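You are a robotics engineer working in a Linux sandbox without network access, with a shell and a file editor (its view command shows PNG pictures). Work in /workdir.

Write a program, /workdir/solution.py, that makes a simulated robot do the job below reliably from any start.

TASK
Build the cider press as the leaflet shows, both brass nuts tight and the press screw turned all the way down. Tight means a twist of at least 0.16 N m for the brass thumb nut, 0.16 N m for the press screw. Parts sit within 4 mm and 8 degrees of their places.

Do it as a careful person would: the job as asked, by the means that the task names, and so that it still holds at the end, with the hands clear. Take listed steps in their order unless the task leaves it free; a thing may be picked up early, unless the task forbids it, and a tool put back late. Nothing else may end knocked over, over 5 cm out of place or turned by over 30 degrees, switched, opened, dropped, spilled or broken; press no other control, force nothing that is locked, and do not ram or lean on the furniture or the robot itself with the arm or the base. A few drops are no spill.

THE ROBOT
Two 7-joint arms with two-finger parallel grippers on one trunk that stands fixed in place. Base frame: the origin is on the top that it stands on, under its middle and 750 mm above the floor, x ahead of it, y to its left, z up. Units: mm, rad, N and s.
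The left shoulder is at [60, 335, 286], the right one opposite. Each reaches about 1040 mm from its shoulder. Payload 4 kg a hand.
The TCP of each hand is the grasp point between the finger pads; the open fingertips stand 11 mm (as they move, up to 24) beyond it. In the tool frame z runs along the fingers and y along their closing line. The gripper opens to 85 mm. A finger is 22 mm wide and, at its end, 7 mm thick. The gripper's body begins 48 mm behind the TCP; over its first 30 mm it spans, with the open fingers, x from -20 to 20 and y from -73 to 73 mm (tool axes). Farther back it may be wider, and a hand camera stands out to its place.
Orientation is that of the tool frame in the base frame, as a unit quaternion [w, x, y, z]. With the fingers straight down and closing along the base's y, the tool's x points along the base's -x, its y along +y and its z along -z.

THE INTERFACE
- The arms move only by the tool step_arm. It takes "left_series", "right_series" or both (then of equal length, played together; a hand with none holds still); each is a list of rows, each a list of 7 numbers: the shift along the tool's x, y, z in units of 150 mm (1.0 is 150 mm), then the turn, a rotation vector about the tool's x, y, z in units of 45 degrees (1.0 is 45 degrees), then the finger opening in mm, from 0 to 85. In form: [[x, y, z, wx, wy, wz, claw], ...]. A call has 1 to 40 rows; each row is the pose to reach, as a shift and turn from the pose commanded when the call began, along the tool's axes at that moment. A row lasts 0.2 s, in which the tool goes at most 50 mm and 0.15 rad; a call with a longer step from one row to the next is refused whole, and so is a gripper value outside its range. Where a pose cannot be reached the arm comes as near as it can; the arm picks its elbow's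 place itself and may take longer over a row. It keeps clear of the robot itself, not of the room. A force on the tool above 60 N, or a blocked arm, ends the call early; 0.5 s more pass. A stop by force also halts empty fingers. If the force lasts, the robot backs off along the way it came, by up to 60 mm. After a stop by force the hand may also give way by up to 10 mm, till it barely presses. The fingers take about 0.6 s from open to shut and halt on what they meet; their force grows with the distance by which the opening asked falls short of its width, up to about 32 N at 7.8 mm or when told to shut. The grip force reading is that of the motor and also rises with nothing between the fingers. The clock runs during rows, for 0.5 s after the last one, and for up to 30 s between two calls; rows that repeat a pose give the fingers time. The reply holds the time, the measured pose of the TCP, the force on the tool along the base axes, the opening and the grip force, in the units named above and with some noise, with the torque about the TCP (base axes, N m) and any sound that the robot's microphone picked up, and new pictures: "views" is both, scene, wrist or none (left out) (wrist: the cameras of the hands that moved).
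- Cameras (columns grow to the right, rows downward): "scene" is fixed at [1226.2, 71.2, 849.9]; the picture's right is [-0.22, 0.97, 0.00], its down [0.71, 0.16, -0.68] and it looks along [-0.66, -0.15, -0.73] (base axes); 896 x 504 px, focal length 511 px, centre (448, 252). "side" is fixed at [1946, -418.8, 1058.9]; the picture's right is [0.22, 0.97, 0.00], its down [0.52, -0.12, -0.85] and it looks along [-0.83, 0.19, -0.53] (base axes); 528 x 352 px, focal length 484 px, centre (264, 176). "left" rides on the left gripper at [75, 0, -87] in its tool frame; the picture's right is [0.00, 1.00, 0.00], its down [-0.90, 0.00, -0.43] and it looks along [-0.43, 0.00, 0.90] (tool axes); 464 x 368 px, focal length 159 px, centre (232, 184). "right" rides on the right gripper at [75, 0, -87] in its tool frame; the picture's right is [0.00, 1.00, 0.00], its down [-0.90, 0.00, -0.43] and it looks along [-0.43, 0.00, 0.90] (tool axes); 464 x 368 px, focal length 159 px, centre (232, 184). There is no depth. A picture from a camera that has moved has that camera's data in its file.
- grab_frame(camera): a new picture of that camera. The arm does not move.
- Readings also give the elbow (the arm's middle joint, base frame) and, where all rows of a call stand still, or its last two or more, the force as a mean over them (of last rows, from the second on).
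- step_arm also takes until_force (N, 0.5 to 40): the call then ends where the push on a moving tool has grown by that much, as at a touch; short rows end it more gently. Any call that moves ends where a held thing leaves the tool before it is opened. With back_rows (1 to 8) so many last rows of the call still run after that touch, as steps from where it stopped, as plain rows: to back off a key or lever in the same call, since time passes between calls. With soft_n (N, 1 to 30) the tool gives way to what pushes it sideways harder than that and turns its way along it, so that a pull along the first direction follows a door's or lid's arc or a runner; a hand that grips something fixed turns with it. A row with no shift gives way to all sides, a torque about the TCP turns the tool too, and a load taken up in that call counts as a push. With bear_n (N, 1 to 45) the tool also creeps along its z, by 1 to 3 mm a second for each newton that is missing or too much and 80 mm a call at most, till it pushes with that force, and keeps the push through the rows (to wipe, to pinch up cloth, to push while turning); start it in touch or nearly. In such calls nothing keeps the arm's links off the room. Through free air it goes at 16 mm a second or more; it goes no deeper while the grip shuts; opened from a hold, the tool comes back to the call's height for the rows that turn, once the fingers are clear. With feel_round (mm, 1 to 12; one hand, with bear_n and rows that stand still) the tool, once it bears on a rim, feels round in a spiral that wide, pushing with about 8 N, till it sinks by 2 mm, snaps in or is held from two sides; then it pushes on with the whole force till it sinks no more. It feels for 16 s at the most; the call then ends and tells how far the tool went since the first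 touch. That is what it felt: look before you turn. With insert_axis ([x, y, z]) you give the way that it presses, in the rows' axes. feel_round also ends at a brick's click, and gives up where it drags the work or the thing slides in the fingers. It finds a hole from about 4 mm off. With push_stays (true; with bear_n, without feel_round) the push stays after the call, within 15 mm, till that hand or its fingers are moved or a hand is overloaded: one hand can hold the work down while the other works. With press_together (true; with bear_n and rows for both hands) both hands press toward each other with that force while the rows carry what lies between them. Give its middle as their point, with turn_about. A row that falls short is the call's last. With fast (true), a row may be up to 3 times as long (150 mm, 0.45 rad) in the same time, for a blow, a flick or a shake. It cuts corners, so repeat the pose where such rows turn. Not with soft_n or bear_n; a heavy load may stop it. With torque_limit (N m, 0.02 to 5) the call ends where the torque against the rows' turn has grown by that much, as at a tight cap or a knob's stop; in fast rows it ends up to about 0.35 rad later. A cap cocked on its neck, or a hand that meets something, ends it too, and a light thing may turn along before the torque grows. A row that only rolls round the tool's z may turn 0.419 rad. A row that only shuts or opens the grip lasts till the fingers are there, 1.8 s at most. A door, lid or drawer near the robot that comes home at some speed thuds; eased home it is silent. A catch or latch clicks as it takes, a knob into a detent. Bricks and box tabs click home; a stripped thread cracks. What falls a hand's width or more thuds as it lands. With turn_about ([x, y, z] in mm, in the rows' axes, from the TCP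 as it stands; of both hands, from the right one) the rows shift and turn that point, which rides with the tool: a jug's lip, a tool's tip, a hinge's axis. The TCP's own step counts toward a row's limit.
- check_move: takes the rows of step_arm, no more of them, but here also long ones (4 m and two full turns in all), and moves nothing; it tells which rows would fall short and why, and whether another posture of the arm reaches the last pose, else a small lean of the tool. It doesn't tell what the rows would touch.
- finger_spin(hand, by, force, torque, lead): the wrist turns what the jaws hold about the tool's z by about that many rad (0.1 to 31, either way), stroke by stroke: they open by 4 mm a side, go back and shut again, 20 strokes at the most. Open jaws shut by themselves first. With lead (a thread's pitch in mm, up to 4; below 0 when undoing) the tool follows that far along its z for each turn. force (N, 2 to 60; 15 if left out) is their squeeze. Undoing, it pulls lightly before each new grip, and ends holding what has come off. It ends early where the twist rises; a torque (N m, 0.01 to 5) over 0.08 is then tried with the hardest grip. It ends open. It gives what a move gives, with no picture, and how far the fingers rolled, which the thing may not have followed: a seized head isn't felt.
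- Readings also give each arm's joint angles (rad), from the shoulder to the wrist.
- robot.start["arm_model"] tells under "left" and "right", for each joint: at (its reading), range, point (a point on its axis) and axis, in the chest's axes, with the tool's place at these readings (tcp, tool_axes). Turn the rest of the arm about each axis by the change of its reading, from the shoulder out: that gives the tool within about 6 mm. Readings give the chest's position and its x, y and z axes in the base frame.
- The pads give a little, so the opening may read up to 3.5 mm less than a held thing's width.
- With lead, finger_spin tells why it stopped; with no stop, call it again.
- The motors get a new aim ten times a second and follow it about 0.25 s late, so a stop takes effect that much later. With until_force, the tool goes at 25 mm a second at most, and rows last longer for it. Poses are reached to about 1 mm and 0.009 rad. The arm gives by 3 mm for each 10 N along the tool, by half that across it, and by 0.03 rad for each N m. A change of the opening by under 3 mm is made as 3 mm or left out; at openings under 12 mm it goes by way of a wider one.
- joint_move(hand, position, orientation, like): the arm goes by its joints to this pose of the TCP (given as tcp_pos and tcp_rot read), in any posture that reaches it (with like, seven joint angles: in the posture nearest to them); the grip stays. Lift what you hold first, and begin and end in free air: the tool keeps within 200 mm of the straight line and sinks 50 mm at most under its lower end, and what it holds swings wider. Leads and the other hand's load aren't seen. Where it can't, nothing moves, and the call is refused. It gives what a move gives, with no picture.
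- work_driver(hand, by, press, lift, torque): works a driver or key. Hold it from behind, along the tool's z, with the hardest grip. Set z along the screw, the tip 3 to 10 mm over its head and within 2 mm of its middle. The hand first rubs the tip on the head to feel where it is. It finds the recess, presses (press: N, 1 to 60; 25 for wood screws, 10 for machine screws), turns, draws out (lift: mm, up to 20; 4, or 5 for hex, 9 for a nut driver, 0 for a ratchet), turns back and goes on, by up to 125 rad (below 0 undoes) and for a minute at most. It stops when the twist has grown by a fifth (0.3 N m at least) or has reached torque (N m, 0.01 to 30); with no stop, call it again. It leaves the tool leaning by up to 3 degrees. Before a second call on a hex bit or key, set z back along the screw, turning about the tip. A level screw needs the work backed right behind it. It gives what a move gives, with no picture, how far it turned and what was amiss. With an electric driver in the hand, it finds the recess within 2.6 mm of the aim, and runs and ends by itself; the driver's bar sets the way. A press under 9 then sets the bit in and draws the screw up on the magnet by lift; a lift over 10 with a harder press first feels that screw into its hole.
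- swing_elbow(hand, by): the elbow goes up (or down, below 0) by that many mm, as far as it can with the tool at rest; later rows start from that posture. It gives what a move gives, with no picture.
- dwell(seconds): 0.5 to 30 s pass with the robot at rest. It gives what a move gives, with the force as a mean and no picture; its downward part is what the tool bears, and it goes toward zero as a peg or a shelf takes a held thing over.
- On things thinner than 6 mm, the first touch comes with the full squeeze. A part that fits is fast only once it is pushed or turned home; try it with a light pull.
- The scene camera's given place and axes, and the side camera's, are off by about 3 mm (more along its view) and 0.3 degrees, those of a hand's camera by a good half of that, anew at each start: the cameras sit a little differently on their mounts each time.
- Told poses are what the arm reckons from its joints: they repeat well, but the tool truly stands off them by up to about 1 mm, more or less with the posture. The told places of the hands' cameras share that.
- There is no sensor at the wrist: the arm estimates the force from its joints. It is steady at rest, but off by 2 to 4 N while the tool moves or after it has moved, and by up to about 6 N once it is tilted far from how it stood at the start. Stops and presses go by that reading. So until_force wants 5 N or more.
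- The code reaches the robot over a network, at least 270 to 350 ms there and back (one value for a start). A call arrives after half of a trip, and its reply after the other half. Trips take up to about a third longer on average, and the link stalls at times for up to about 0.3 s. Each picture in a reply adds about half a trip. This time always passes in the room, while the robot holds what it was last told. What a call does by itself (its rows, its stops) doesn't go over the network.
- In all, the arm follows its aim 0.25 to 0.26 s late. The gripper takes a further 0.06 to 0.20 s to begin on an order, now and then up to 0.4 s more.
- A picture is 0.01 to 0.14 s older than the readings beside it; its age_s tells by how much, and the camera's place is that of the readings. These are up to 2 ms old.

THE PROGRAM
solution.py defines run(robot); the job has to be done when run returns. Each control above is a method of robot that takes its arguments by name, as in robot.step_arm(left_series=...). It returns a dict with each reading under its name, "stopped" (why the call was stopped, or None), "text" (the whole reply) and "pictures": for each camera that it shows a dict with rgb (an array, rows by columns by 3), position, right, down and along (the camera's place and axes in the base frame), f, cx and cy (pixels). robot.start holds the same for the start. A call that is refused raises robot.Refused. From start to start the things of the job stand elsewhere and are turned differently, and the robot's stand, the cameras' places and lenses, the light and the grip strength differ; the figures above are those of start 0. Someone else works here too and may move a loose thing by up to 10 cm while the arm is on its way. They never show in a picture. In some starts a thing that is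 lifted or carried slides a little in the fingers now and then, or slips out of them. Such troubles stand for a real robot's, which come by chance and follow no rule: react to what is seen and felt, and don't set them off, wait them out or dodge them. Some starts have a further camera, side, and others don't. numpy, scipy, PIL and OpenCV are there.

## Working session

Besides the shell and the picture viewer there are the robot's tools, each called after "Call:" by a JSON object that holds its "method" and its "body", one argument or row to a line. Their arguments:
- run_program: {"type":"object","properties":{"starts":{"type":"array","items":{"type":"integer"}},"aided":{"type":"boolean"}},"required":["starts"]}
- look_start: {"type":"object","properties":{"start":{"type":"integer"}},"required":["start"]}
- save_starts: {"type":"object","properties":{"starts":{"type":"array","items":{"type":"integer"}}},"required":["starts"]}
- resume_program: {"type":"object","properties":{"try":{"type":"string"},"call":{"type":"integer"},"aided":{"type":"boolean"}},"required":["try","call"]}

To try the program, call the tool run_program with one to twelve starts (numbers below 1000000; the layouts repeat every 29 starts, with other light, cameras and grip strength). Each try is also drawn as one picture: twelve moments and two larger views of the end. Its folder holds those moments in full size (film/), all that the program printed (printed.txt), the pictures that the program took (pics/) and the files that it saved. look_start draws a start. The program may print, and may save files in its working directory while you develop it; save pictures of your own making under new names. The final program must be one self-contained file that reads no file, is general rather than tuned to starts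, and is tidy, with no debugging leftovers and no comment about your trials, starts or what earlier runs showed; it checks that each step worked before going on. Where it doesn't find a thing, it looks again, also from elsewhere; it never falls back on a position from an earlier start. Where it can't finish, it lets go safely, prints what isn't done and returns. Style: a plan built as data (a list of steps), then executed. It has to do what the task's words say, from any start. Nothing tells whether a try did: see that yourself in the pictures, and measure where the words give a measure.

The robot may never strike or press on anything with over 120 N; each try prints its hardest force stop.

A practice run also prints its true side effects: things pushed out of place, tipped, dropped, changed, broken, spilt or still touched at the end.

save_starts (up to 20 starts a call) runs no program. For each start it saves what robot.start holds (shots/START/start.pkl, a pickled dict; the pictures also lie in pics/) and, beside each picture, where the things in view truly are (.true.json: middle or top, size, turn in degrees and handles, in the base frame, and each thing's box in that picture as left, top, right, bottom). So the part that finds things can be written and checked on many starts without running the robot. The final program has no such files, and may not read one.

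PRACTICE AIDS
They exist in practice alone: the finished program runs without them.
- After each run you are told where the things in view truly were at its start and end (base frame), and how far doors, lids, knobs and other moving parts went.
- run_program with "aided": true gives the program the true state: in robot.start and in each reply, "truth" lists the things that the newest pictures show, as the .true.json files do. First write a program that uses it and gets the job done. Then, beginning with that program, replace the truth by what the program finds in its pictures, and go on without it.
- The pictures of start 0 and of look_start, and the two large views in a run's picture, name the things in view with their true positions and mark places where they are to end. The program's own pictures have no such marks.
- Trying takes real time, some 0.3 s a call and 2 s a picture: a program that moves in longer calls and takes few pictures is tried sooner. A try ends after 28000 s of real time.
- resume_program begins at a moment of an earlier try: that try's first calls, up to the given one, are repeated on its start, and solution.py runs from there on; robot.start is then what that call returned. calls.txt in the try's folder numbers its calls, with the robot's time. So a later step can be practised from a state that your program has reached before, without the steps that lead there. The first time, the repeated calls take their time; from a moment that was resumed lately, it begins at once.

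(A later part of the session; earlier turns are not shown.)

```bash
cd /workdir && cat src/40_arm.py src/65_grasp.py
```

```text
# ---------------------------------------------------------------- moving

UPPER_ARM, FOREARM, WRIST_TO_TCP, ROOM_ROUND_LINKS = 421.0, 314.0, 310.0, 64.0
CRUISE_STRIDE = 35.0
Posture = namedtuple("Posture", "elbow wrist length lean bend sway roll")
Load = namedtuple("Load", "kind pose width origin")


def roll_between(start, end):
    """The roll about the tool's axis that is left once that axis has swung into place."""
    return heading((swing(start[:3, 2], end[:3, 2]) @ start)[:3, :3].T @ end[:3, 0])


def poses_between(start, end, stride, full_turns=0):
    """Poses in even steps up to the end: the tool's axis swings over while the tool rolls about it."""
    lean, way = untwist(swing(start[:3, 2], end[:3, 2]))[3:], end[:3, 3] - start[:3, 3]
    roll = roll_between(start, end) + 2 * np.pi * full_turns
    rows = max(np.linalg.norm(way) / stride, np.linalg.norm([roll, *lean]) / 0.14, 1e-6)
    return [frame((turn(share * lean) @ start @ turn(share * roll * Z))[:3, :3], start[:3, 3] + share * way)
            for share in np.linspace(0, 1, int(np.ceil(rows)) + 1)[1:]]


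class Arm:
    """One arm with its hand and camera."""

    def __init__(self, robot, side):
        self.robot, self.side = robot, side
        self.model = model = {name: np.array(value) for name, value in robot.start["arm_model"][side].items()}
        self.chest = frame(np.transpose(robot.start["chest axes"]), robot.start["chest position"])
        self.shoulder = carry(self.chest, model["point"][1])
        self.swivel_sense = np.sign(model["axis"][0][2])
        self.roll_sense = np.sign(np.dot(model["axis"][6], model["tool_axes"][2]))
        outward = np.sign(self.shoulder[1])
        self.home = shift(self.shoulder + (450, 150 * outward, 54)) @ pointing_down(-outward)
        self.mount = np.eye(4)
        self.load = None
        self.follow(robot.start)
        self.opening = min(self.width, 85.0)

    @property
    def held(self):
        return Thing(self.load.kind, self.pose @ self.load.pose)

    def follow(self, reply, wanted=None):
        """Takes in the readings and keeps track of the commanded pose (aim), from which the next rows count.
        Tells whether the wanted pose was reached."""
        w, x, y, z = reply[self.side + "_tcp_rot"]
        self.pose = frame(Rotation.from_quat([x, y, z, w]).as_matrix(), reply[self.side + "_tcp_pos"])
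        self.width = reply[self.side + "_grip_width"]
        self.elbow = np.array(reply[self.side + "_elbow"])
        self.joints = np.array(reply[self.side + "_joint angles"])
        self.reply = reply
        off = None if wanted is None else untwist(inverse(wanted) @ self.pose)
        if off is None or np.abs(off / np.repeat([7, 0.05], 3)).max() > 1:
            self.aim, self.doubt = self.pose, 1.0
            return False
        self.doubt = min(1.0, self.doubt + np.linalg.norm(wanted[:3, 3] - self.aim[:3, 3]) / 800)
        self.aim = wanted @ twist(off * self.doubt)
        self.doubt = max(0.2, self.doubt / (1 + self.doubt))
        return True

    def look(self, press):
        self.play([self.aim], views="wrist")
        return View(self.reply["pictures"][self.side], press, (self.pose, self.width), self.mount)

    def posture(self, poses):
        """How the arm stands at these poses with its elbow up: the wrist's distance from the shoulder,
        how far the upper arm leans out, how much the wrist bends, how far aside from downward, and its roll."""
        wrist = poses[..., :3, 3] - WRIST_TO_TCP * poses[..., :3, 2]
        length = np.linalg.norm(wrist - self.shoulder, axis=-1, keepdims=True)
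        out = (wrist - self.shoulder) / length
        along = np.clip((length ** 2 + UPPER_ARM ** 2 - FOREARM ** 2) / (2 * length), -UPPER_ARM, UPPER_ARM)
        elbow = self.shoulder + along * out + np.sqrt(UPPER_ARM ** 2 - along ** 2) * unit(Z - out * out[..., 2:])
        lean = angle_between(out, Z) - np.arccos(along[..., 0] / UPPER_ARM)
        forearm, aside = unit(wrist - elbow), unit(np.cross(Z, out))
        x, y, z = np.einsum("...i,...ij->j...", forearm, poses[..., :3, :3])
        sway = angle_between(poses[..., :3, 2] - z[..., None] * forearm, np.cross(aside, forearm))
        return Posture(elbow, wrist, length[..., 0], lean, np.arccos(np.clip(z, -1, 1)), sway, -np.arctan2(y, x))

    def ease(self, poses):
        """How well the arm reaches these poses: below 0 not at all, 1 with room to spare."""
        _, _, length, lean, bend, sway, roll = self.posture(poses)
        return np.min([np.ones_like(length), (722 - length) / 60, (length - 260) / 40, (lean - 0.12) / 0.35,
                       (bend - 0.3) / 0.3, (1.95 - bend) / 0.2, (2 - sway) / 0.6, (2.7 - np.abs(roll)) / 0.5], 0)

    def body(self, poses, opening, load=None):
        """Points on the arm, the hand and its load at these poses, each with the room to keep round it."""
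        poses, skin = np.array(poses), hand_skin(round(opening))
        if load:
            skin = np.r_[skin, np.insert(carry(load.pose, load.kind.skin), 3, 0.0, 1)]
        hand = np.c_[carry_each(poses, skin[:, :3]).reshape(-1, 3), np.tile(skin[:, 3], len(poses))]
        elbow, wrist = self.posture(poses)[:2]
        links = np.r_[np.linspace(0.8 * self.shoulder + 0.2 * elbow, elbow, 12), np.linspace(elbow, wrist, 10)]
        return np.r_[hand, np.insert(links.reshape(-1, 3), 3, ROOM_ROUND_LINKS, 1)]

    def raised(self, pose, height, righted=0.0):
        """The pose lifted to at least this height, with this share of its lean taken out, and moved in or out
        as far as the arm's reach then asks. A righted hand keeps the roll of its wrist."""
        if pose[2, 3] >= height and not righted:
            return pose
        roll = self.posture(pose).roll
        attitude = turn(righted * untwist(swing(pose[:3, 2], -Z))[3:]) @ pose
        pose = frame(attitude[:3, :3], (*pose[:2, 3], max(pose[2, 3], height)))
        inward = unit((self.shoulder - self.posture(pose).wrist) * (1, 1, 0))
        while self.posture(pose).length > 705:
            pose = shift(5 * inward) @ pose
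        while self.posture(pose).lean < 0.12 and self.posture(pose).length < 700:
            pose = shift(-5 * inward) @ pose
        return pose @ turn(Z * (roll - self.posture(pose).roll)) if righted else pose

    def path(self, stops, stride):
        """Poses from the present aim through the stops, by the shortest way."""
        return [pose for start, end in zip([self.aim, *stops], stops) for pose in poses_between(start, end, stride)]

    def route(self, stops):
        """Poses from the present aim through the stops, rolling the way that keeps the wrist off its stop."""
        poses, wound = [self.aim], self.joints[6] * self.roll_sense
        for end in stops:
            shortest, end_roll = wound + roll_between(poses[-1], end), self.posture(end).roll
            wound = end_roll if abs(end_roll) < 2.8 else shortest
            poses += poses_between(poses[-1], end, CRUISE_STRIDE, round((wound - shortest) / (2 * np.pi)))
        return poses[1:]

    def play(self, poses, views="none", **options):
        """Runs through the poses, in as many calls as it takes. Tells whether something stopped the arm."""
        while poses:
            moves = [untwist(inverse(self.aim) @ pose) for pose in poses[:40]]
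            count = next((k for k, move in enumerate(moves) if np.linalg.norm(move[3:]) > 2.8), len(moves))
            rows = [[*(move[:3] / 150).tolist(), *(move[3:] / (45 * DEG)).tolist(), float(self.opening)]
                    for move in moves[:count]]
            end, poses = poses[count - 1], poses[count:]
            reply = self.robot.step_arm(views=views, **{self.side + "_series": rows}, **options)
            reached = self.follow(reply, None if reply["stopped"] else end)
            if self.load and self.width < self.load.width - 3:
                lost, self.load = self.held, None
                raise Trouble(f"the {lost.kind.name} slipped out of the fingers", lost)
            if reply["stopped"]:
                return True
            if not reached:
                raise Trouble(f"the {self.side} arm fell short of its pose")
        return False

    def run_through(self, poses, **options):
        """Plays the poses where nothing should be in the way."""
        if self.play(poses, **options):
            raise Trouble(f"the {self.side} arm was stopped: {self.reply['stopped']}")

    def cruise(self, poses):
        """Moves through free air in short legs, bringing the elbow up after each."""
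        for first in range(0, len(poses), 10):
            self.run_through(poses[first:first + 10])
            self.lift_elbow()

    def creep(self, *stops):
        """Moves slowly between things, and gives up on meeting one."""
        self.run_through(self.path(stops, 8.0), until_force=16)

    def feel(self, stop, force=7):
        """Moves on to a light touch; tells whether there was one."""
        return self.play(self.path([stop], 3.0), until_force=force)

    def grip(self, opening):
        self.opening = opening
        self.play([self.aim])

    def lift_elbow(self):
        sag = self.posture(self.pose).elbow[2] - self.elbow[2]
        if sag > 15:
            self.follow(self.robot.swing_elbow(hand=self.side, by=float(min(sag, 200))), self.aim)

    def is_tangled(self):
        """Whether the joints stand otherwise than posture takes them to."""
        return min(self.joints[1] + 0.2, self.joints[3], self.joints[5]) < 0 or np.abs(self.joints[[2, 4]]).max() > 2.3

    def pose_at(self, joints):
        model, pose = self.model, self.chest
        for point, axis, angle in zip(model["point"], model["axis"], joints - model["at"]):
            pose = pose @ shift(point) @ turn(axis * angle) @ shift(-point)
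        return pose @ frame(model["tool_axes"].T, model["tcp"])

    def go_by_joints(self, joints):
        pose = self.pose_at(joints)
        x, y, z, w = Rotation.from_matrix(pose[:3, :3]).as_quat().tolist()
        self.follow(self.robot.joint_move(hand=self.side, position=pose[:3, 3].tolist(), orientation=[w, x, y, z],
                                          like=joints.tolist()))

    def untangle(self):
        """Goes by the joints to over its home, elbow up: in one move, or else in small ones that stay high."""
        _, wrist, _, lean, bend, _, roll = self.posture(self.home)
        goal = np.array([self.swivel_sense * heading(wrist - self.shoulder), lean, 0, 1.15, 0, bend,
                         self.roll_sense * roll])
        for count in (1, 12):
            way = np.linspace(self.joints, goal, count + 1)[1:]
            if all(self.pose_at(joints)[2, 3] > min(self.pose[2, 3], 280) - 20 for joints in way):
                with contextlib.suppress(self.robot.Refused):
                    for joints in way:
                        self.go_by_joints(joints)
                    return
        raise Trouble(f"the {self.side} arm finds no way home")


# ---------------------------------------------------------------- choosing a grasp

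APPROACH, LET_GO_BY, AMPLE_ROOM, LEAST_ROOM = 45.0, 8.0, 3.5, 0.7
GRASP_TILTS = np.array([10, 20, 30, 40, 47, 54, 60, 75, 90]) * DEG
MOST_LEAN = 60 * DEG
Transfer = namedtuple("Transfer", "arm grasp width opening goal merit")


@functools.cache
def grasps_of(kind):
    """Poses of the hand in the part's frame, the part's width there, their costs, and the fingertips' corners.
    A tilted pad reaches past the hold's line with one corner, and down along it with the other."""
    layouts = [(0, PAD_HALF_WIDTH, share) for share in (1, 0.7, 0.4)]
    layouts += itertools.product(np.r_[GRASP_TILTS, -GRASP_TILTS], (3.6, 6.5, 9.5, 12, 15), (1.6, 1, 0.6))
    grasps = []
    for hold, (tilt, past, share) in itertools.product(kind.holds, layouts):
        middle = (np.sign(tilt) * (past - PAD_HALF_WIDTH * np.cos(tilt)), 0,
                  share * hold.depth - PAD_HALF_WIDTH * abs(np.sin(tilt)))
        tips = pointing_down(0) @ shift(middle) @ turn(Y * tilt)
        line = np.linspace(-hold.span, hold.span, 9)[:, None] * Z - np.sign(tilt) * hold.girth * X
        across, _, beyond = carry(inverse(tips), line).T
        covered = ramp(np.minimum(PAD_HALF_WIDTH - np.abs(across), -beyond), -1, 4).mean()
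        cost = hold.cost + 1.2 * (1 - covered) + 0.03 * abs(across[4]) + 0.5 * np.sqrt(abs(tilt))
        corners = [(x * PAD_HALF_WIDTH, y * (hold.width / 2 + PAD_THICKNESS), fingertip(hold.width))
                   for x, y in itertools.product((-1, 1), repeat=2)]
        if covered > 0.5:
            grasps.append((hold.pose @ tips @ shift(0, 0, -fingertip(hold.width)), hold.width, cost, corners))
    return tuple(map(np.array, zip(*grasps)))


def best_with_room(hopes, room_of, to_beat):
    """The merit and number of the best choice. Each has a hope, which lack of room then lessens."""
    best = to_beat, None
    for k in np.argsort(-hopes, kind="stable"):
        if hopes[k] <= best[0] + 0.05:
            break
        room = room_of(k)
        if room > LEAST_ROOM and hopes[k] + np.sqrt(room / AMPLE_ROOM) - 1 > best[0]:
            best = hopes[k] + np.sqrt(room / AMPLE_ROOM) - 1, k
    return best


def plan_transfer(thing, goals, bench, arms, most_lean=MOST_LEAN, rise=APPROACH):
    """The best arm (the first is favoured), grasp and goal to take the thing to one of the goals, coming
    down on it from this far up with the hand leaning no more than this; None if there is no way."""
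    twins = thing.kind.twins
    grasps, widths, costs, corners = grasps_of(thing.kind)
    picks, places = thing.pose @ twins @ grasps[:, None], goals @ grasps[:, None]

    def hopes_at(poses, lean):
        usable = bench.above_ground(carry_each(poses, corners[:, None])).min(-1) > LEAST_ROOM
        usable &= angle_between(poses[..., :3, 2], -Z) < lean + 2 * DEG
        ease = np.array([arm.ease(poses) for arm in arms])
        hopes = np.where(usable & (ease > 0), np.sqrt(np.maximum(ease, 0)) - costs[:, None], -np.inf)
        return hopes - 0.1 * np.arange(len(arms))[:, None, None]

    def room_to_pick(arm, pose, width):
        """The room that the hand has on its way in and up again, and the opening that gives it most."""
        room = bench.room(arm.body([pose], width), thing, AMPLE_ROOM)
        if room <= LEAST_ROOM:
            return room, width
        room = bench.room(arm.body([shift(0, 0, up) @ pose for up in (20, APPROACH)], width), thing, room)
        way = [pose @ shift(0, 0, -back) for back in (0, 14, 28, APPROACH)]
        return max((bench.room(arm.body(way, opening), enough=room), opening) for opening in width + (9, 14))

    def room_to_place(arm, pose, width):
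        room = bench.room(arm.body([pose, pose @ shift(0, 0, -20)], width + LET_GO_BY), thing, AMPLE_ROOM)
        way = [shift(0, 0, height) @ pose for height in np.arange(0, rise, 20)]
        return room if room <= LEAST_ROOM else bench.room(arm.body(way, width), thing, room)

    pick_hopes, place_hopes = hopes_at(picks, 70 * DEG), hopes_at(places, most_lean)
    hopes = np.minimum(pick_hopes.max(-1), place_hopes.max(-1))
    best, best_merit = None, -np.inf
    for a, g in zip(*np.unravel_index(np.argsort(-hopes, None, kind="stable"), hopes.shape)):
        if hopes[a, g] <= best_merit + 0.05:
            break
        arm, width = arms[a], widths[g]
        pick_merit, i = best_with_room(pick_hopes[a, g], lambda i: room_to_pick(arm, picks[g, i], width)[0], best_merit)
        if i is not None:
            merit, k = best_with_room(place_hopes[a, g], lambda k: room_to_place(arm, places[g, k], width), best_merit)
            if k is not None:
                opening, best_merit = room_to_pick(arm, picks[g, i], width)[1], min(pick_merit, merit)
                best = Transfer(arm, twins[i] @ grasps[g], width, opening, goals[k] @ inverse(twins[i]), best_merit)
    return best


def freest(poses, thing, bench, arms, count, above=-1.0):
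    """Those of the poses where the thing, from this height of it up, has most room and is best reached."""
    skin, merits = thing.kind.skin[thing.kind.skin[:, 2] > above], []
    for pose in poses:
        room = bench.room_beside(np.insert(carry(pose, skin), 3, 0, 1), thing, 80.0)
        hands = np.array([shift(pose[:3, 3]) @ pointing_down(yaw) for yaw in all_round(4)])
        merits.append(min(room / 80, max(arm.ease(hands).max() for arm in arms)))
    return [poses[k] for k in np.argsort(-np.array(merits), kind="stable")[:count] if merits[k] > 0.1]


def plan_regrasp(thing, plan_finish, bench, arms):
    """A transfer to where the thing is easier to take: upright, else on its side as it is best to go on from.
    None if there is no way. Plan_finish plans the last transfer of a thing on a bench."""
    kind = thing.kind
    places = [bench.press @ shift(x, y, BOARD_TOP) for x in range(-330, 331, 30) for y in range(-85, 66, 25)]
    if kind is SCREW:
        upright = [bench.press @ shift(*STAND_PLACE, BOARD_TOP)]
    elif kind is STAVE:
        upright = freest([bench.press @ place for place in RACK_PLACES], thing, bench, arms, 4, above=30)
    else:
        upright = freest(places, thing, bench, arms, 4)

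    def plan_upright(thing, bench):
        goals = [pose @ fit for pose in upright for fit in kind.fits]
        return plan_transfer(thing, np.array(goals), bench, arms) if goals else None

    def merit_from(pose):
        imagined = bench.imagine(thing, pose)
        onward = plan_finish(*imagined) or plan_upright(*imagined)
        return onward.merit if onward else -np.inf

    def choices():
        yield plan_upright(thing, bench)
        lying = [pose for yaw, attitude in itertools.product(all_round(8), kind.on_side)
                 for pose in freest([place @ turn(Z * yaw) @ attitude for place in places], thing, bench, arms, 2)]
        for merit, pose in sorted(zip(map(merit_from, lying), lying), key=lambda pair: -pair[0]):
            if merit > -np.inf:
                yield plan_transfer(thing, pose @ kind.twins, bench, arms)

    return next(filter(None, choices()), None)


def plan_drag(thing, bench, arms):
    """How to slide a hemmed-in thing to where it can be taken, with the shut fingertips pressed on it:
    the arm, the hand's pose on the thing, and the shift. None if there is no way."""
    def room(step):
        return bench.room(np.insert(carry(step @ thing.pose, thing.kind.skin), 3, 0, 1), thing)

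    def off_board(step):
        return BOARD.distance(carry(inverse(bench.press) @ step, thing.core * (1, 1, 0)))

    def can_take(step):
        moved, after = bench.imagine(thing, step @ thing.pose)
        return plan_transfer(moved, moved.pose @ thing.kind.twins, after, arms)

    hands = [(arm, shift(thing.top + fingertip(0) * Z) @ pointing_down(yaw)) for arm in arms for yaw in all_round(12)]
    hands.sort(key=lambda pair: -pair[0].ease(pair[1]))
    for distance, azimuth in itertools.product(range(35, 200, 20), heading(thing.pose[:3, 2]) + all_round(8)):
        track = [shift(circle(along, azimuth)) for along in range(0, distance + 1, 5)]
        if (all(room(step) > min(room(track[0]), 0) - 1.5 for step in track)
                and off_board(track[-1]) <= max(off_board(track[0]), -8) and can_take(track[-4])):
            for arm, hand in hands:
                poses = np.array([step @ hand for step in track[::3] + [shift(0, 0, APPROACH)]])
                if arm.ease(poses).min() > 0 and bench.room(arm.body(poses, 0), thing) > -0.5:
                    return arm, hand, track[-1]
    return None
```

```bash
cd /workdir && cat src/60_find.py src/70_work.py
```

```text
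# ---------------------------------------------------------------- finding

MAP_STEP, RELIEF_STEP = 3.5, 1.25
LEANS = [np.eye(4)[None]] + [np.array([turn(circle(lean * DEG, azimuth))
                                       for lean in (-58, -42, -28, -17, -8, 0, 8, 17, 28, 42, 58)])
                             for azimuth in all_round(8)[:4]]
FREE_PLAY = (3, 3, 2, 0.1, 0.1, 0.1)
LEVEL_PLAY = (3, 3, 1e-3, 1e-5, 1e-5, 0.1)
RACK_PLAY = (0.08, 0.5, 1e-3, 1e-5, 1e-5, 1e-3)
FAINT, FAIR, CLEAR, SURE = 0.22, 0.3, 0.35, 0.55
NEAR, WIDE = 18.0, 120.0
# The kinds that are searched for together, and the support from afar that spares them a closer look.
LOOK_ALIKES = {(HOOP,): CLEAR, (BEAM,): CLEAR, (PLUNGER,): CLEAR, (SCREW,): CLEAR, (NUT, CAP): SURE, (STAVE,): SURE}


def colour_map(views, colour, points, screens=()):
    """How much each point has this colour, as a mean over the views that see it; near views count more."""
    flat = points.reshape(-1, 3)
    total, weight = np.zeros(len(flat)), np.full(len(flat), 0.1)
    for view in views:
        seen = np.flatnonzero(view.sees(flat, screens))
        sharpness = np.square(view.focal / np.linalg.norm(flat[seen] - view.eye, axis=1))
        total[seen] += sharpness * view.sample(colour, view.project(flat[seen]))
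        weight[seen] += sharpness
    return (total / weight).reshape(points.shape[:-1]).astype(np.float32)


def footprint_match(values, points, band):
    """For each cell of the map, how much more the footprint of these points has the colour than its surround."""
    cells = np.round(points[:, :2] / MAP_STEP).astype(int)
    half = np.abs(cells).max() + band + 2
    inside = np.zeros((2 * half + 1,) * 2, bool)
    inside[tuple((cells + half).T)] = True
    inside = ndimage.binary_closing(inside, np.ones((3, 3)))
    around = ndimage.binary_dilation(inside, iterations=band + 1) & ~ndimage.binary_dilation(inside)
    return cv2.filter2D(values, -1, inside / inside.sum() - around / around.sum())


def find_press(views):
    """The rough pose of the press, by the shape of its red tray; None if it is not seen."""
    grid = plane_grid(np.arange(60, 1000, MAP_STEP), np.arange(-520, 560, MAP_STEP))
    red = colour_map(views, "red", grid + 28 * Z)
    tray = skin_of(TRAY, 3)
    tray = tray[np.hypot(tray[:, 0], tray[:, 1]) > 48]
    best_match, best_pose = 0.4, None
    for yaw in all_round(120):
        match = footprint_match(red, carry(turn(Z * yaw), tray), 4)
        if match.max() > best_match:
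            best_match, best_pose = match.max(), shift(grid.reshape(-1, 3)[match.argmax()]) @ turn(Z * yaw)
    return best_pose


def bench_grid(bench):
    return carry(bench.press, plane_grid(np.arange(-500, 580, MAP_STEP), np.arange(-250, 340, MAP_STEP)))


def peaks_of(match, count, least):
    """The cells of the highest separate peaks of the map."""
    cells = np.argwhere((match == ndimage.maximum_filter(match, 9)) & (match > least))
    return [tuple(cell) for cell in cells[np.argsort(-match[tuple(cells.T)])[:count]]]


def find_leaflet(views, bench):
    """The leaflet behind the board, first by the pale strip along its foot; None if it is not seen."""
    grid = carry(bench.press, plane_grid(np.arange(-450, 450, MAP_STEP), np.arange(145, 380, MAP_STEP)))
    pale = colour_map(views, "pale", grid + 5 * Z, bench.screens())
    strip = LEAFLET.skin[LEAFLET.skin[:, 2] < 15]
    yaws = np.arange(-40, 41, 1.5) * DEG
    matches = np.array([footprint_match(pale, carry(turn(Z * yaw) @ LEAFLET_LEAN, strip), 3) for yaw in yaws])
    views = [view.coarser(carry(bench.press, 200 * Y), 4.0) for view in views]
    for k, row, column in peaks_of(matches, 8, 0.02):
        foot = shift(grid[row, column]) @ frame(bench.press[:3, :3]) @ turn(Z * yaws[k])
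        fit = best_of(refine(LEAFLET, foot @ shift(along, -4, 0) @ LEAFLET_LEAN, views, (20, 8, 1, 0.02, 0.002, 0.05),
                             pivot=foot) for along in (-40, -20, 0, 20, 40))
        if fit.support > 0.58:
            return Thing(LEAFLET, fit.pose)
    return None


def find_cloth(views, bench):
    """The largest patch of warm colour off the board, if it is larger than any part; else None."""
    grid = bench_grid(bench)
    warm = colour_map(views, "warm", grid + 25 * Z, bench.screens(bench.cloth)) > 0.4
    patches, _ = ndimage.label(ndimage.binary_opening(warm & (bench.above_ground(grid + 40 * Z) > 39), iterations=2))
    cloth = patches == np.argmax(np.bincount(patches.ravel(), minlength=2)[1:]) + 1
    if cloth.sum() * MAP_STEP ** 2 < 13000:
        return None
    return Thing(Kind("cloth", None, [Round(22, (0, 55), at[:2]) for at in grid[::8, ::8][cloth[::8, ::8]]]), np.eye(4))


def likely_places(kind, views, bench, count):
    """The places where the pictures have most the colour and footprint of this kind, each with how well it matches."""
    grid = bench_grid(bench)
    maps, best = {}, np.zeros(grid.shape[:2])
    for attitude in kind.attitudes:
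        bulk = carry(attitude, kind.skin)
        bulk[:, 2] -= bulk[:, 2].min()
        height = min((17, 35, 58), key=lambda level: abs(5 - carry(attitude, kind.skin)[:, 2].min() - level))
        if height not in maps:
            maps[height] = colour_map(views, kind.colour, grid + height * Z, bench.screens())
        best = np.maximum(best, footprint_match(maps[height], bulk[np.abs(bulk[:, 2] + BOARD_TOP - height) < 25], 3))
    if bench.leaflet:
        across, behind, _ = np.moveaxis(carry(inverse(bench.leaflet.pose), grid), -1, 0)
        best[(behind > 0) & (np.abs(across) < 260)] = 0
    if bench.cloth and kind.colour in ("warm", "oak"):
        best[distance_to(bench.cloth.kind.solids, grid) < 25] = 0
    return [(grid[cell], best[cell]) for cell in peaks_of(best, count, 0.12)]


def best_views(views, point, screens, count):
    """The sharpest views that have a free sight of what is round the point."""
    around = point + np.r_[np.eye(3), -np.eye(3)[:2]] * 12
    merits = [np.mean(view.sees(around, screens)) ** 2 / np.linalg.norm(view.eye - point) for view in views]
    return [views[k] for k in np.argsort(merits)[:-count - 1:-1] if merits[k] > 0]


def resting_poses(kind, place, spread, bench, ignore):
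    """The poses in which a part could rest with its core within spread of the place: in each of its attitudes,
    and leaning from these as far as what lies under it lets it sink."""
    stride, middle = 2 + (spread > 40), shift(*place[:2], 0) @ frame(bench.press[:3, :3])
    count = int(spread / RELIEF_STEP / stride)
    margin = int(np.linalg.norm(kind.pith - kind.core, axis=1).max() / RELIEF_STEP) + 1
    ticks = np.arange(-count, count + 1) * stride * RELIEF_STEP
    relief = bench.relief(middle, RELIEF_STEP, count * stride + margin, ignore)
    under = np.lib.stride_tricks.sliding_window_view(relief, (2 * count * stride + 1,) * 2)[..., ::stride, ::stride]
    found = []
    for attitude, leans in itertools.product(kind.attitudes, LEANS):
        points = carry_each(leans @ attitude, kind.pith).astype(np.float32)
        across, along = np.moveaxis(np.round(points[..., :2] / RELIEF_STEP).astype(int) + margin, -1, 0)
        heights = (under[across, along] - points[..., 2, None, None]).max(1) + PITH_DEPTH
        lean = heights.argmin(0)
        i, j = np.nonzero((len(leans) == 1) | ~np.isin(lean, (0, len(leans) // 2, len(leans) - 1)))
        poses = leans[lean[i, j]] @ attitude
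        poses[:, :3, 3] += np.c_[ticks[i], ticks[j], heights.min(0)[i, j]]
        found.append((middle @ poses).astype(np.float32))
    return np.concatenate(found)


def best_poses(kind, poses, views, count):
    """Those of the poses that the views bear out best, each well apart from the better ones."""
    for stride, most in ((6, len(poses) // 20 + 300), (1, 2000)):
        poses = poses[np.argsort(-likeness(kind, poses, views, stride))[:most]]
    marks = carry_each(poses, kind.bounds.middle + np.diag(kind.bounds.half))
    while count and len(poses):
        yield shift(poses[0, :3, 3]) @ turn(untwist(poses[0])[3:])
        same = carry_each(poses[0] @ kind.twins, kind.bounds.middle + np.diag(kind.bounds.half))
        apart = np.linalg.norm(marks[:, None] - same, axis=-1).max(-1).min(-1) > 3 + kind.size / 10
        poses, marks, count = poses[apart], marks[apart], count - 1


def levelled(fit, bench):
    """The fit's pose set flat on the ground under it, if it is nearly so and there is room for that; else None."""
    kind, core = fit.kind, carry(fit.pose, fit.kind.core)
    axes = fit.pose[:3, :3].T[0 if kind is STAVE else 2:]
    up = max(np.r_[axes, -axes], key=lambda axis: axis[2])
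    level = swing(up, Z) @ frame(fit.pose[:3, :3]) @ shift(-kind.core)
    ground = BOARD_TOP * (core[2] - bench.above_ground(core) > BOARD_TOP - 0.01)
    level = shift(*core[:2], ground - carry(level, kind.skin)[:, 2].min()) @ level
    near = angle_between(up, Z) < 12 * DEG and abs(carry(level, kind.core)[2] - core[2]) < 4
    return level if near and bench.above_ground(carry(level, kind.skin)).min() > -1 else None


def refit(kind, pose, views, bench, ignore):
    """The fit of a part that has not changed its height or tilt."""
    racked = bench.rack_place(kind, pose)
    if racked is None:
        return refine(kind, pose, views, LEVEL_PLAY, bench.screens(ignore))
    return refine(kind, racked, views, RACK_PLAY, bench.screens(ignore))


def is_still_there(thing, views, bench):
    """Whether the views bear out a known thing. Among the rack's many edges, a stave is told by its colour."""
    if bench.rack_place(thing.kind, thing.pose) is None:
        close = best_views(views, thing.top, bench.screens(thing), 4)
        return refit(thing.kind, thing.pose, close, bench, thing).support > FAINT
    line = carry(thing.pose, np.arange(45, 85, 4)[:, None] * Z)
    sides = [view for view in views if view.sees(line).all() and angle_between(view.eye - line[-1], Z) > 15 * DEG]
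    return not sides or np.mean([view.sample("warm", view.project(line)) for view in sides]) > 0.45


def colour_share(fit, views, screens):
    """How much of what the views should show of the part has its colour."""
    kind, values = fit.kind, [np.zeros(1)]
    for view in views:
        eye = carry(inverse(fit.pose), view.eye)
        points = carry(fit.pose, kind.skin[~hidden_by(kind.solids, kind.skin, eye, -0.2)])
        values.append(view.sample(kind.colour, view.project(points))[view.sees(points, screens)])
    return np.concatenate(values).mean()


def credit(fit, views, screens):
    """How far a fit is to be believed. A stave's straight edges match much else, so its ends have to show too."""
    if fit.kind is STAVE:
        return ramp(likeness(STAVE, fit.pose[None], views)[0], 0.1, 0.36)
    return ramp(colour_share(fit, views, screens), 0, 0.3)


def locate(kind, place, views, bench, known=None, spread=NEAR):
    """The best fit of a part whose core lies about over this place, in any way that it can lie there.
    Known is the thing that it is taken to be, if any."""
    screens = bench.screens(known)
    top = np.r_[place[:2], max(place[2], BOARD_TOP + kind.bounds.high[2])]
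    views = best_views(views, top, screens, 4) if len(views) > 4 else views
    rough_views = [view.coarser(place, 1.8) for view in views]
    trials = list(best_poses(kind, resting_poses(kind, place, spread, bench, known), rough_views, int(5 + spread / 5)))
    fits = [Fit(kind, trials[0], 0.0)]
    for pose in trials + ([known.pose] if known and known.kind is kind else []):
        pose = refine(kind, pose, rough_views, FREE_PLAY, screens, reaches=(4, 3)).pose
        fit = refine(kind, pose, views, FREE_PLAY, screens)
        level = levelled(fit, bench)
        if level is not None:
            fit = refit(kind, level, views, bench, known)
        skin = carry(fit.pose, kind.skin)
        sunk = max(-bench.above_ground(skin).min(), 0)
        if sunk < 3 and bench.room(np.insert(skin, 3, 0, 1), known) > -5.5:
            fits.append(Fit(kind, shift(0, 0, sunk) @ fit.pose, fit.support * credit(fit, views, screens)))
    return best_of(fits)


# ---------------------------------------------------------------- getting about

CRUISE_HEIGHTS = (0, 140, 180, 220, 260, 300, 340, 380)
TALLEST_LOOSE = 100.0
LOOKING_OPENING = 24.0
GREAT_PROMISE = 1.0
CALIBRATION_TOUR = ((-60, 340, -100), (60, 230, -100), (0, 230, 0), (-40, 230, 100))
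SURVEY_TOUR = ((-330, 60), (-320, -110), (-170, -130), (-130, 110), (50, -140), (110, 130), (230, -120), (300, 60),
               (410, -70))


def outlooks():
    """Attitudes of the hand, with a line of sight of its camera and what each costs."""
    leans = [(np.eye(4), 0.0)] + [(turn(circle(lean, azimuth)), 0.8 * lean)
                                  for lean in (20 * DEG, 40 * DEG) for azimuth in all_round(8)]
    sights = [(unit(np.array(sight)), cost) for sight, cost in
              (((-0.25, 0, 1), 0.0), ((-0.15, 0.5, 1), 0.15), ((-0.15, -0.5, 1), 0.15))]
    for (lean, lean_cost), yaw, (sight, sight_cost) in itertools.product(leans, all_round(12), sights):
        attitude = lean @ pointing_down(yaw)
        yield attitude, carry(attitude, sight), lean_cost + sight_cost


OUTLOOK_ATTITUDES, OUTLOOK_SIGHTS, OUTLOOK_COSTS = map(np.array, zip(*outlooks()))


class Worker:
    """The robot at its bench: it moves the arms about and looks at things."""

    def __init__(self, robot):
        self.robot = robot
        self.arms = [Arm(robot, "left"), Arm(robot, "right")]
        self.bench = Bench()
        self.surveys = itertools.count()

    def use(self, arm):
        if arm is not self.arm:
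            self.park()
            self.arm = arm

    def park(self):
        arm = self.arm
        if arm.is_tangled():
            with contextlib.suppress(Trouble):
                arm.run_through(arm.path([arm.raised(arm.aim, arm.home[2, 3])], CRUISE_STRIDE))
            arm.untangle()
        self.travel(arm.home)

    def travel(self, goal):
        """Goes up, across and down to the goal, on the lowest route that is clear and suits the arm."""
        arm, routes = self.arm, []

        def room(poses, floor=-np.inf):
            body = arm.body(poses, max(arm.width, arm.opening), arm.load)
            return min(self.bench.room(body), (body[:, 2] - floor).min() + 15)

        least_room = 0.8 * min(room([arm.aim]), room([goal]), 12) - 0.6
        least_ease = min(arm.ease(arm.aim), arm.ease(goal), 0) - 0.15
        for height, righted in itertools.product(CRUISE_HEIGHTS, (0, 0.5, 1)):
            stops = [arm.raised(arm.aim, height, righted), arm.raised(goal, height, righted), goal]
            rising, across, whole = (arm.route(stops[:count]) for count in (1, 2, 3))
            cramped = max(18 - room(across[len(rising) - 1:], TALLEST_LOOSE), least_room - room(whole), 0)
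            strained = max(least_ease - arm.ease(np.array(whole)).min(), 0)
            routes.append((cramped + 8 * strained, whole))
            if not cramped and not strained:
                break
        arm.cruise(min(routes, key=lambda route: route[0])[1])

    def look(self):
        return self.arm.look(self.bench.press)

    def look_at(self, target, distance, earlier=(), arms=None, ignore=None, through=False):
        """A new view of the target from about this distance, and from another side than the earlier ones.
        With through, it does not matter what stands before the target."""
        options = []
        for arm, stretch in itertools.product(arms or self.arms, (1, 1.25, 1.6, 2.2)):
            eyes = target - stretch * distance * OUTLOOK_SIGHTS
            poses = OUTLOOK_ATTITUDES.copy()
            poses[:, :3, 3] = eyes - poses[:, :3, :3] @ CAMERA_PLACE
            ease = arm.ease(poses)
            merit = ease - OUTLOOK_COSTS - np.log(stretch) - 0.15 * (arm is not self.arm)
            merit -= 0.03 * np.abs(arm.posture(poses).roll - arm.posture(arm.aim).roll)
            for view in earlier:
                merit -= ramp(angle_between(eyes - target, view.eye - target), 40 * DEG, 0)
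            options += [(merit[k], arm, poses[k], eyes[k]) for k in np.flatnonzero(ease > 0.1)]
        for _, arm, pose, eye in sorted(options, key=lambda option: -option[0]):
            if ((through or in_sight(target[None], eye, self.bench.screens(ignore))[0])
                    and self.bench.room(arm.body([pose], LOOKING_OPENING, arm.load)) > 14):
                self.use(arm)
                arm.opening = LOOKING_OPENING
                self.travel(pose)
                return self.look()
        raise NoOutlook("there is no clear place to look from")

    def look_round(self, target, distance, count=2, ignore=None, through=False):
        """Views of the target from so many sides, all with the same camera."""
        views = []
        for _ in range(count):
            views.append(self.look_at(target, distance, views, views and [self.arm], ignore, through))
        return views

    def room_views(self):
        cameras = [name for name in self.robot.start["pictures"] if name in ("scene", "side")]
        return [View(self.robot.grab_frame(camera=name)["pictures"][name], self.bench.press) for name in cameras]

    def calibrate(self):
        """Looks at the sieve from several sides, to learn the press's pose and how the camera sits on the hand.
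        Gives the views, or None if they do not show the sieve."""
        arm, bench, views = self.arm, self.bench, []
        outward = heading(bench.press[:3, 3] - arm.shoulder)
        for aside, height, yaw in CALIBRATION_TOUR:
            eye = shift(carry(bench.press, height * Z)) @ pointing_down(outward + yaw * DEG) @ shift(aside * Y)
            pose = eye @ shift(-CAMERA_PLACE)
            while bench.room(arm.body([pose], arm.opening)) < 18:
                pose = shift(0, 0, 10) @ pose
            self.travel(pose)
            views.append(self.look())
            rough = fit_sieve(views[-1:], bench.press, arm.mount, 16)
            if rough and len(views) < 3:
                bench.press = rough[0]
        fine = fit_sieve(views, bench.press, arm.mount, 6, 1)
        if not fine:
            return None
        bench.press, arm.mount = fine
        for view in views:
            view.press, view.pose = bench.press, view.told @ arm.mount
        return views

    def sight_press(self, views):
        """Finds the press roughly; if these views do not show it, with the hands moved out of the way."""
        self.bench.press = find_press(views)
        if self.bench.press is None:
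            for arm in self.arms:
                arm.untangle()
            self.bench.press = find_press(self.room_views() + [arm.look(None) for arm in self.arms])
        if self.bench.press is None:
            raise Trouble("the base of the press was not found")

    def get_bearings(self):
        """Finds the press, takes both hands out of the way and calibrates their cameras. Gives the views taken."""
        hands, pictures = {arm.side: (arm.pose, arm.width) for arm in self.arms}, self.robot.start["pictures"]
        self.sight_press([View(pictures[name], hand=hands.get(name)) for name in pictures])
        for arm in self.arms:
            self.arm, arm.opening = arm, LOOKING_OPENING
            self.park()
        views = []
        for arm in self.arms:
            self.use(arm)
            tour = self.calibrate()
            if not tour:
                self.sight_press([self.look()] + self.room_views())
                tour = self.calibrate()
            if not tour:
                raise Trouble("the sieve of the press was not found")
            views += tour
        self.bench.loose = [Thing(STAVE, self.bench.press @ place) for place in RACK_PLACES]
        return views

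    def leads(self, kinds, count, views, far_views):
        """Fits of what may be things of these kinds, each with a place and its promise: first round where one was
        lost, then wherever the views have their colour."""
        bench = self.bench
        for lost in [thing for thing in reversed(bench.lost) if thing.kind in kinds]:
            with contextlib.suppress(NoOutlook):
                place = np.r_[lost.core[:2], 30]
                fit = locate(lost.kind, place, self.look_round(place, 230, 4, through=True), bench, spread=WIDE)
                if fit.support > FAINT:
                    yield fit, place, GREAT_PROMISE
        for place, match in likely_places(kinds[0], views + far_views, bench, count + 4):
            yield best_of(locate(kind, place, views, bench) for kind in kinds), place, match

    def search(self, kinds, count, views, far_views):
        """Adds up to so many things of these kinds to the loose ones. Doubtful places get a closer look:
        at once if they promise much, else after all leads."""
        bench, doubtful = self.bench, []
        enough = len(bench.loose) + count

        def look_closer(place):
            with contextlib.suppress(NoOutlook):
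                close = self.look_round(place, 170 + kinds[0].size / 2)
                fit = best_of(locate(kind, place, close, bench) for kind in kinds)
                if fit.support > CLEAR:
                    bench.loose.insert(0, Thing(fit.kind, fit.pose))

        for fit, place, promise in self.leads(kinds, count, views, far_views):
            place = carry(fit.pose, fit.kind.core) if fit.support > FAINT else place + (BOARD_TOP * Z + fit.kind.core)
            if fit.support > LOOK_ALIKES[kinds]:
                bench.loose.insert(0, Thing(fit.kind, fit.pose))
            elif promise >= GREAT_PROMISE:
                look_closer(place)
            else:
                doubtful.append((fit.support + promise, place))
            if len(bench.loose) == enough:
                return
        for _, place in sorted(doubtful, key=lambda pair: -pair[0]):
            if len(bench.loose) < enough:
                look_closer(place)

    def survey(self, wanted, earlier=()):
        """Looks all over the bench, checks the known loose things and searches for the missing ones."""
        bench, views = self.bench, list(earlier)
        aside = circle(25, 2.4 * next(self.surveys))
        for place in SURVEY_TOUR:
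            with contextlib.suppress(NoOutlook):
                views.append(self.look_at(carry(bench.press, aside + (*place, 45)), 260, through=True))
        far_views = self.room_views()
        bench.leaflet = bench.leaflet or find_leaflet(views + far_views, bench)
        bench.cloth = find_cloth(views + far_views, bench)
        for thing in [thing for thing in bench.loose if not is_still_there(thing, views, bench)]:
            bench.loose.remove(thing)
            bench.lost.append(thing)

        def missing(kinds):
            return sum(kind in kinds for kind in wanted) - sum(thing.kind in kinds for thing in bench.loose)

        for kinds in LOOK_ALIKES:
            if missing(kinds) > 0:
                self.search(kinds, missing(kinds), views, far_views)
            if missing(kinds) <= 0:
                bench.lost = [thing for thing in bench.lost if thing.kind not in kinds]
```

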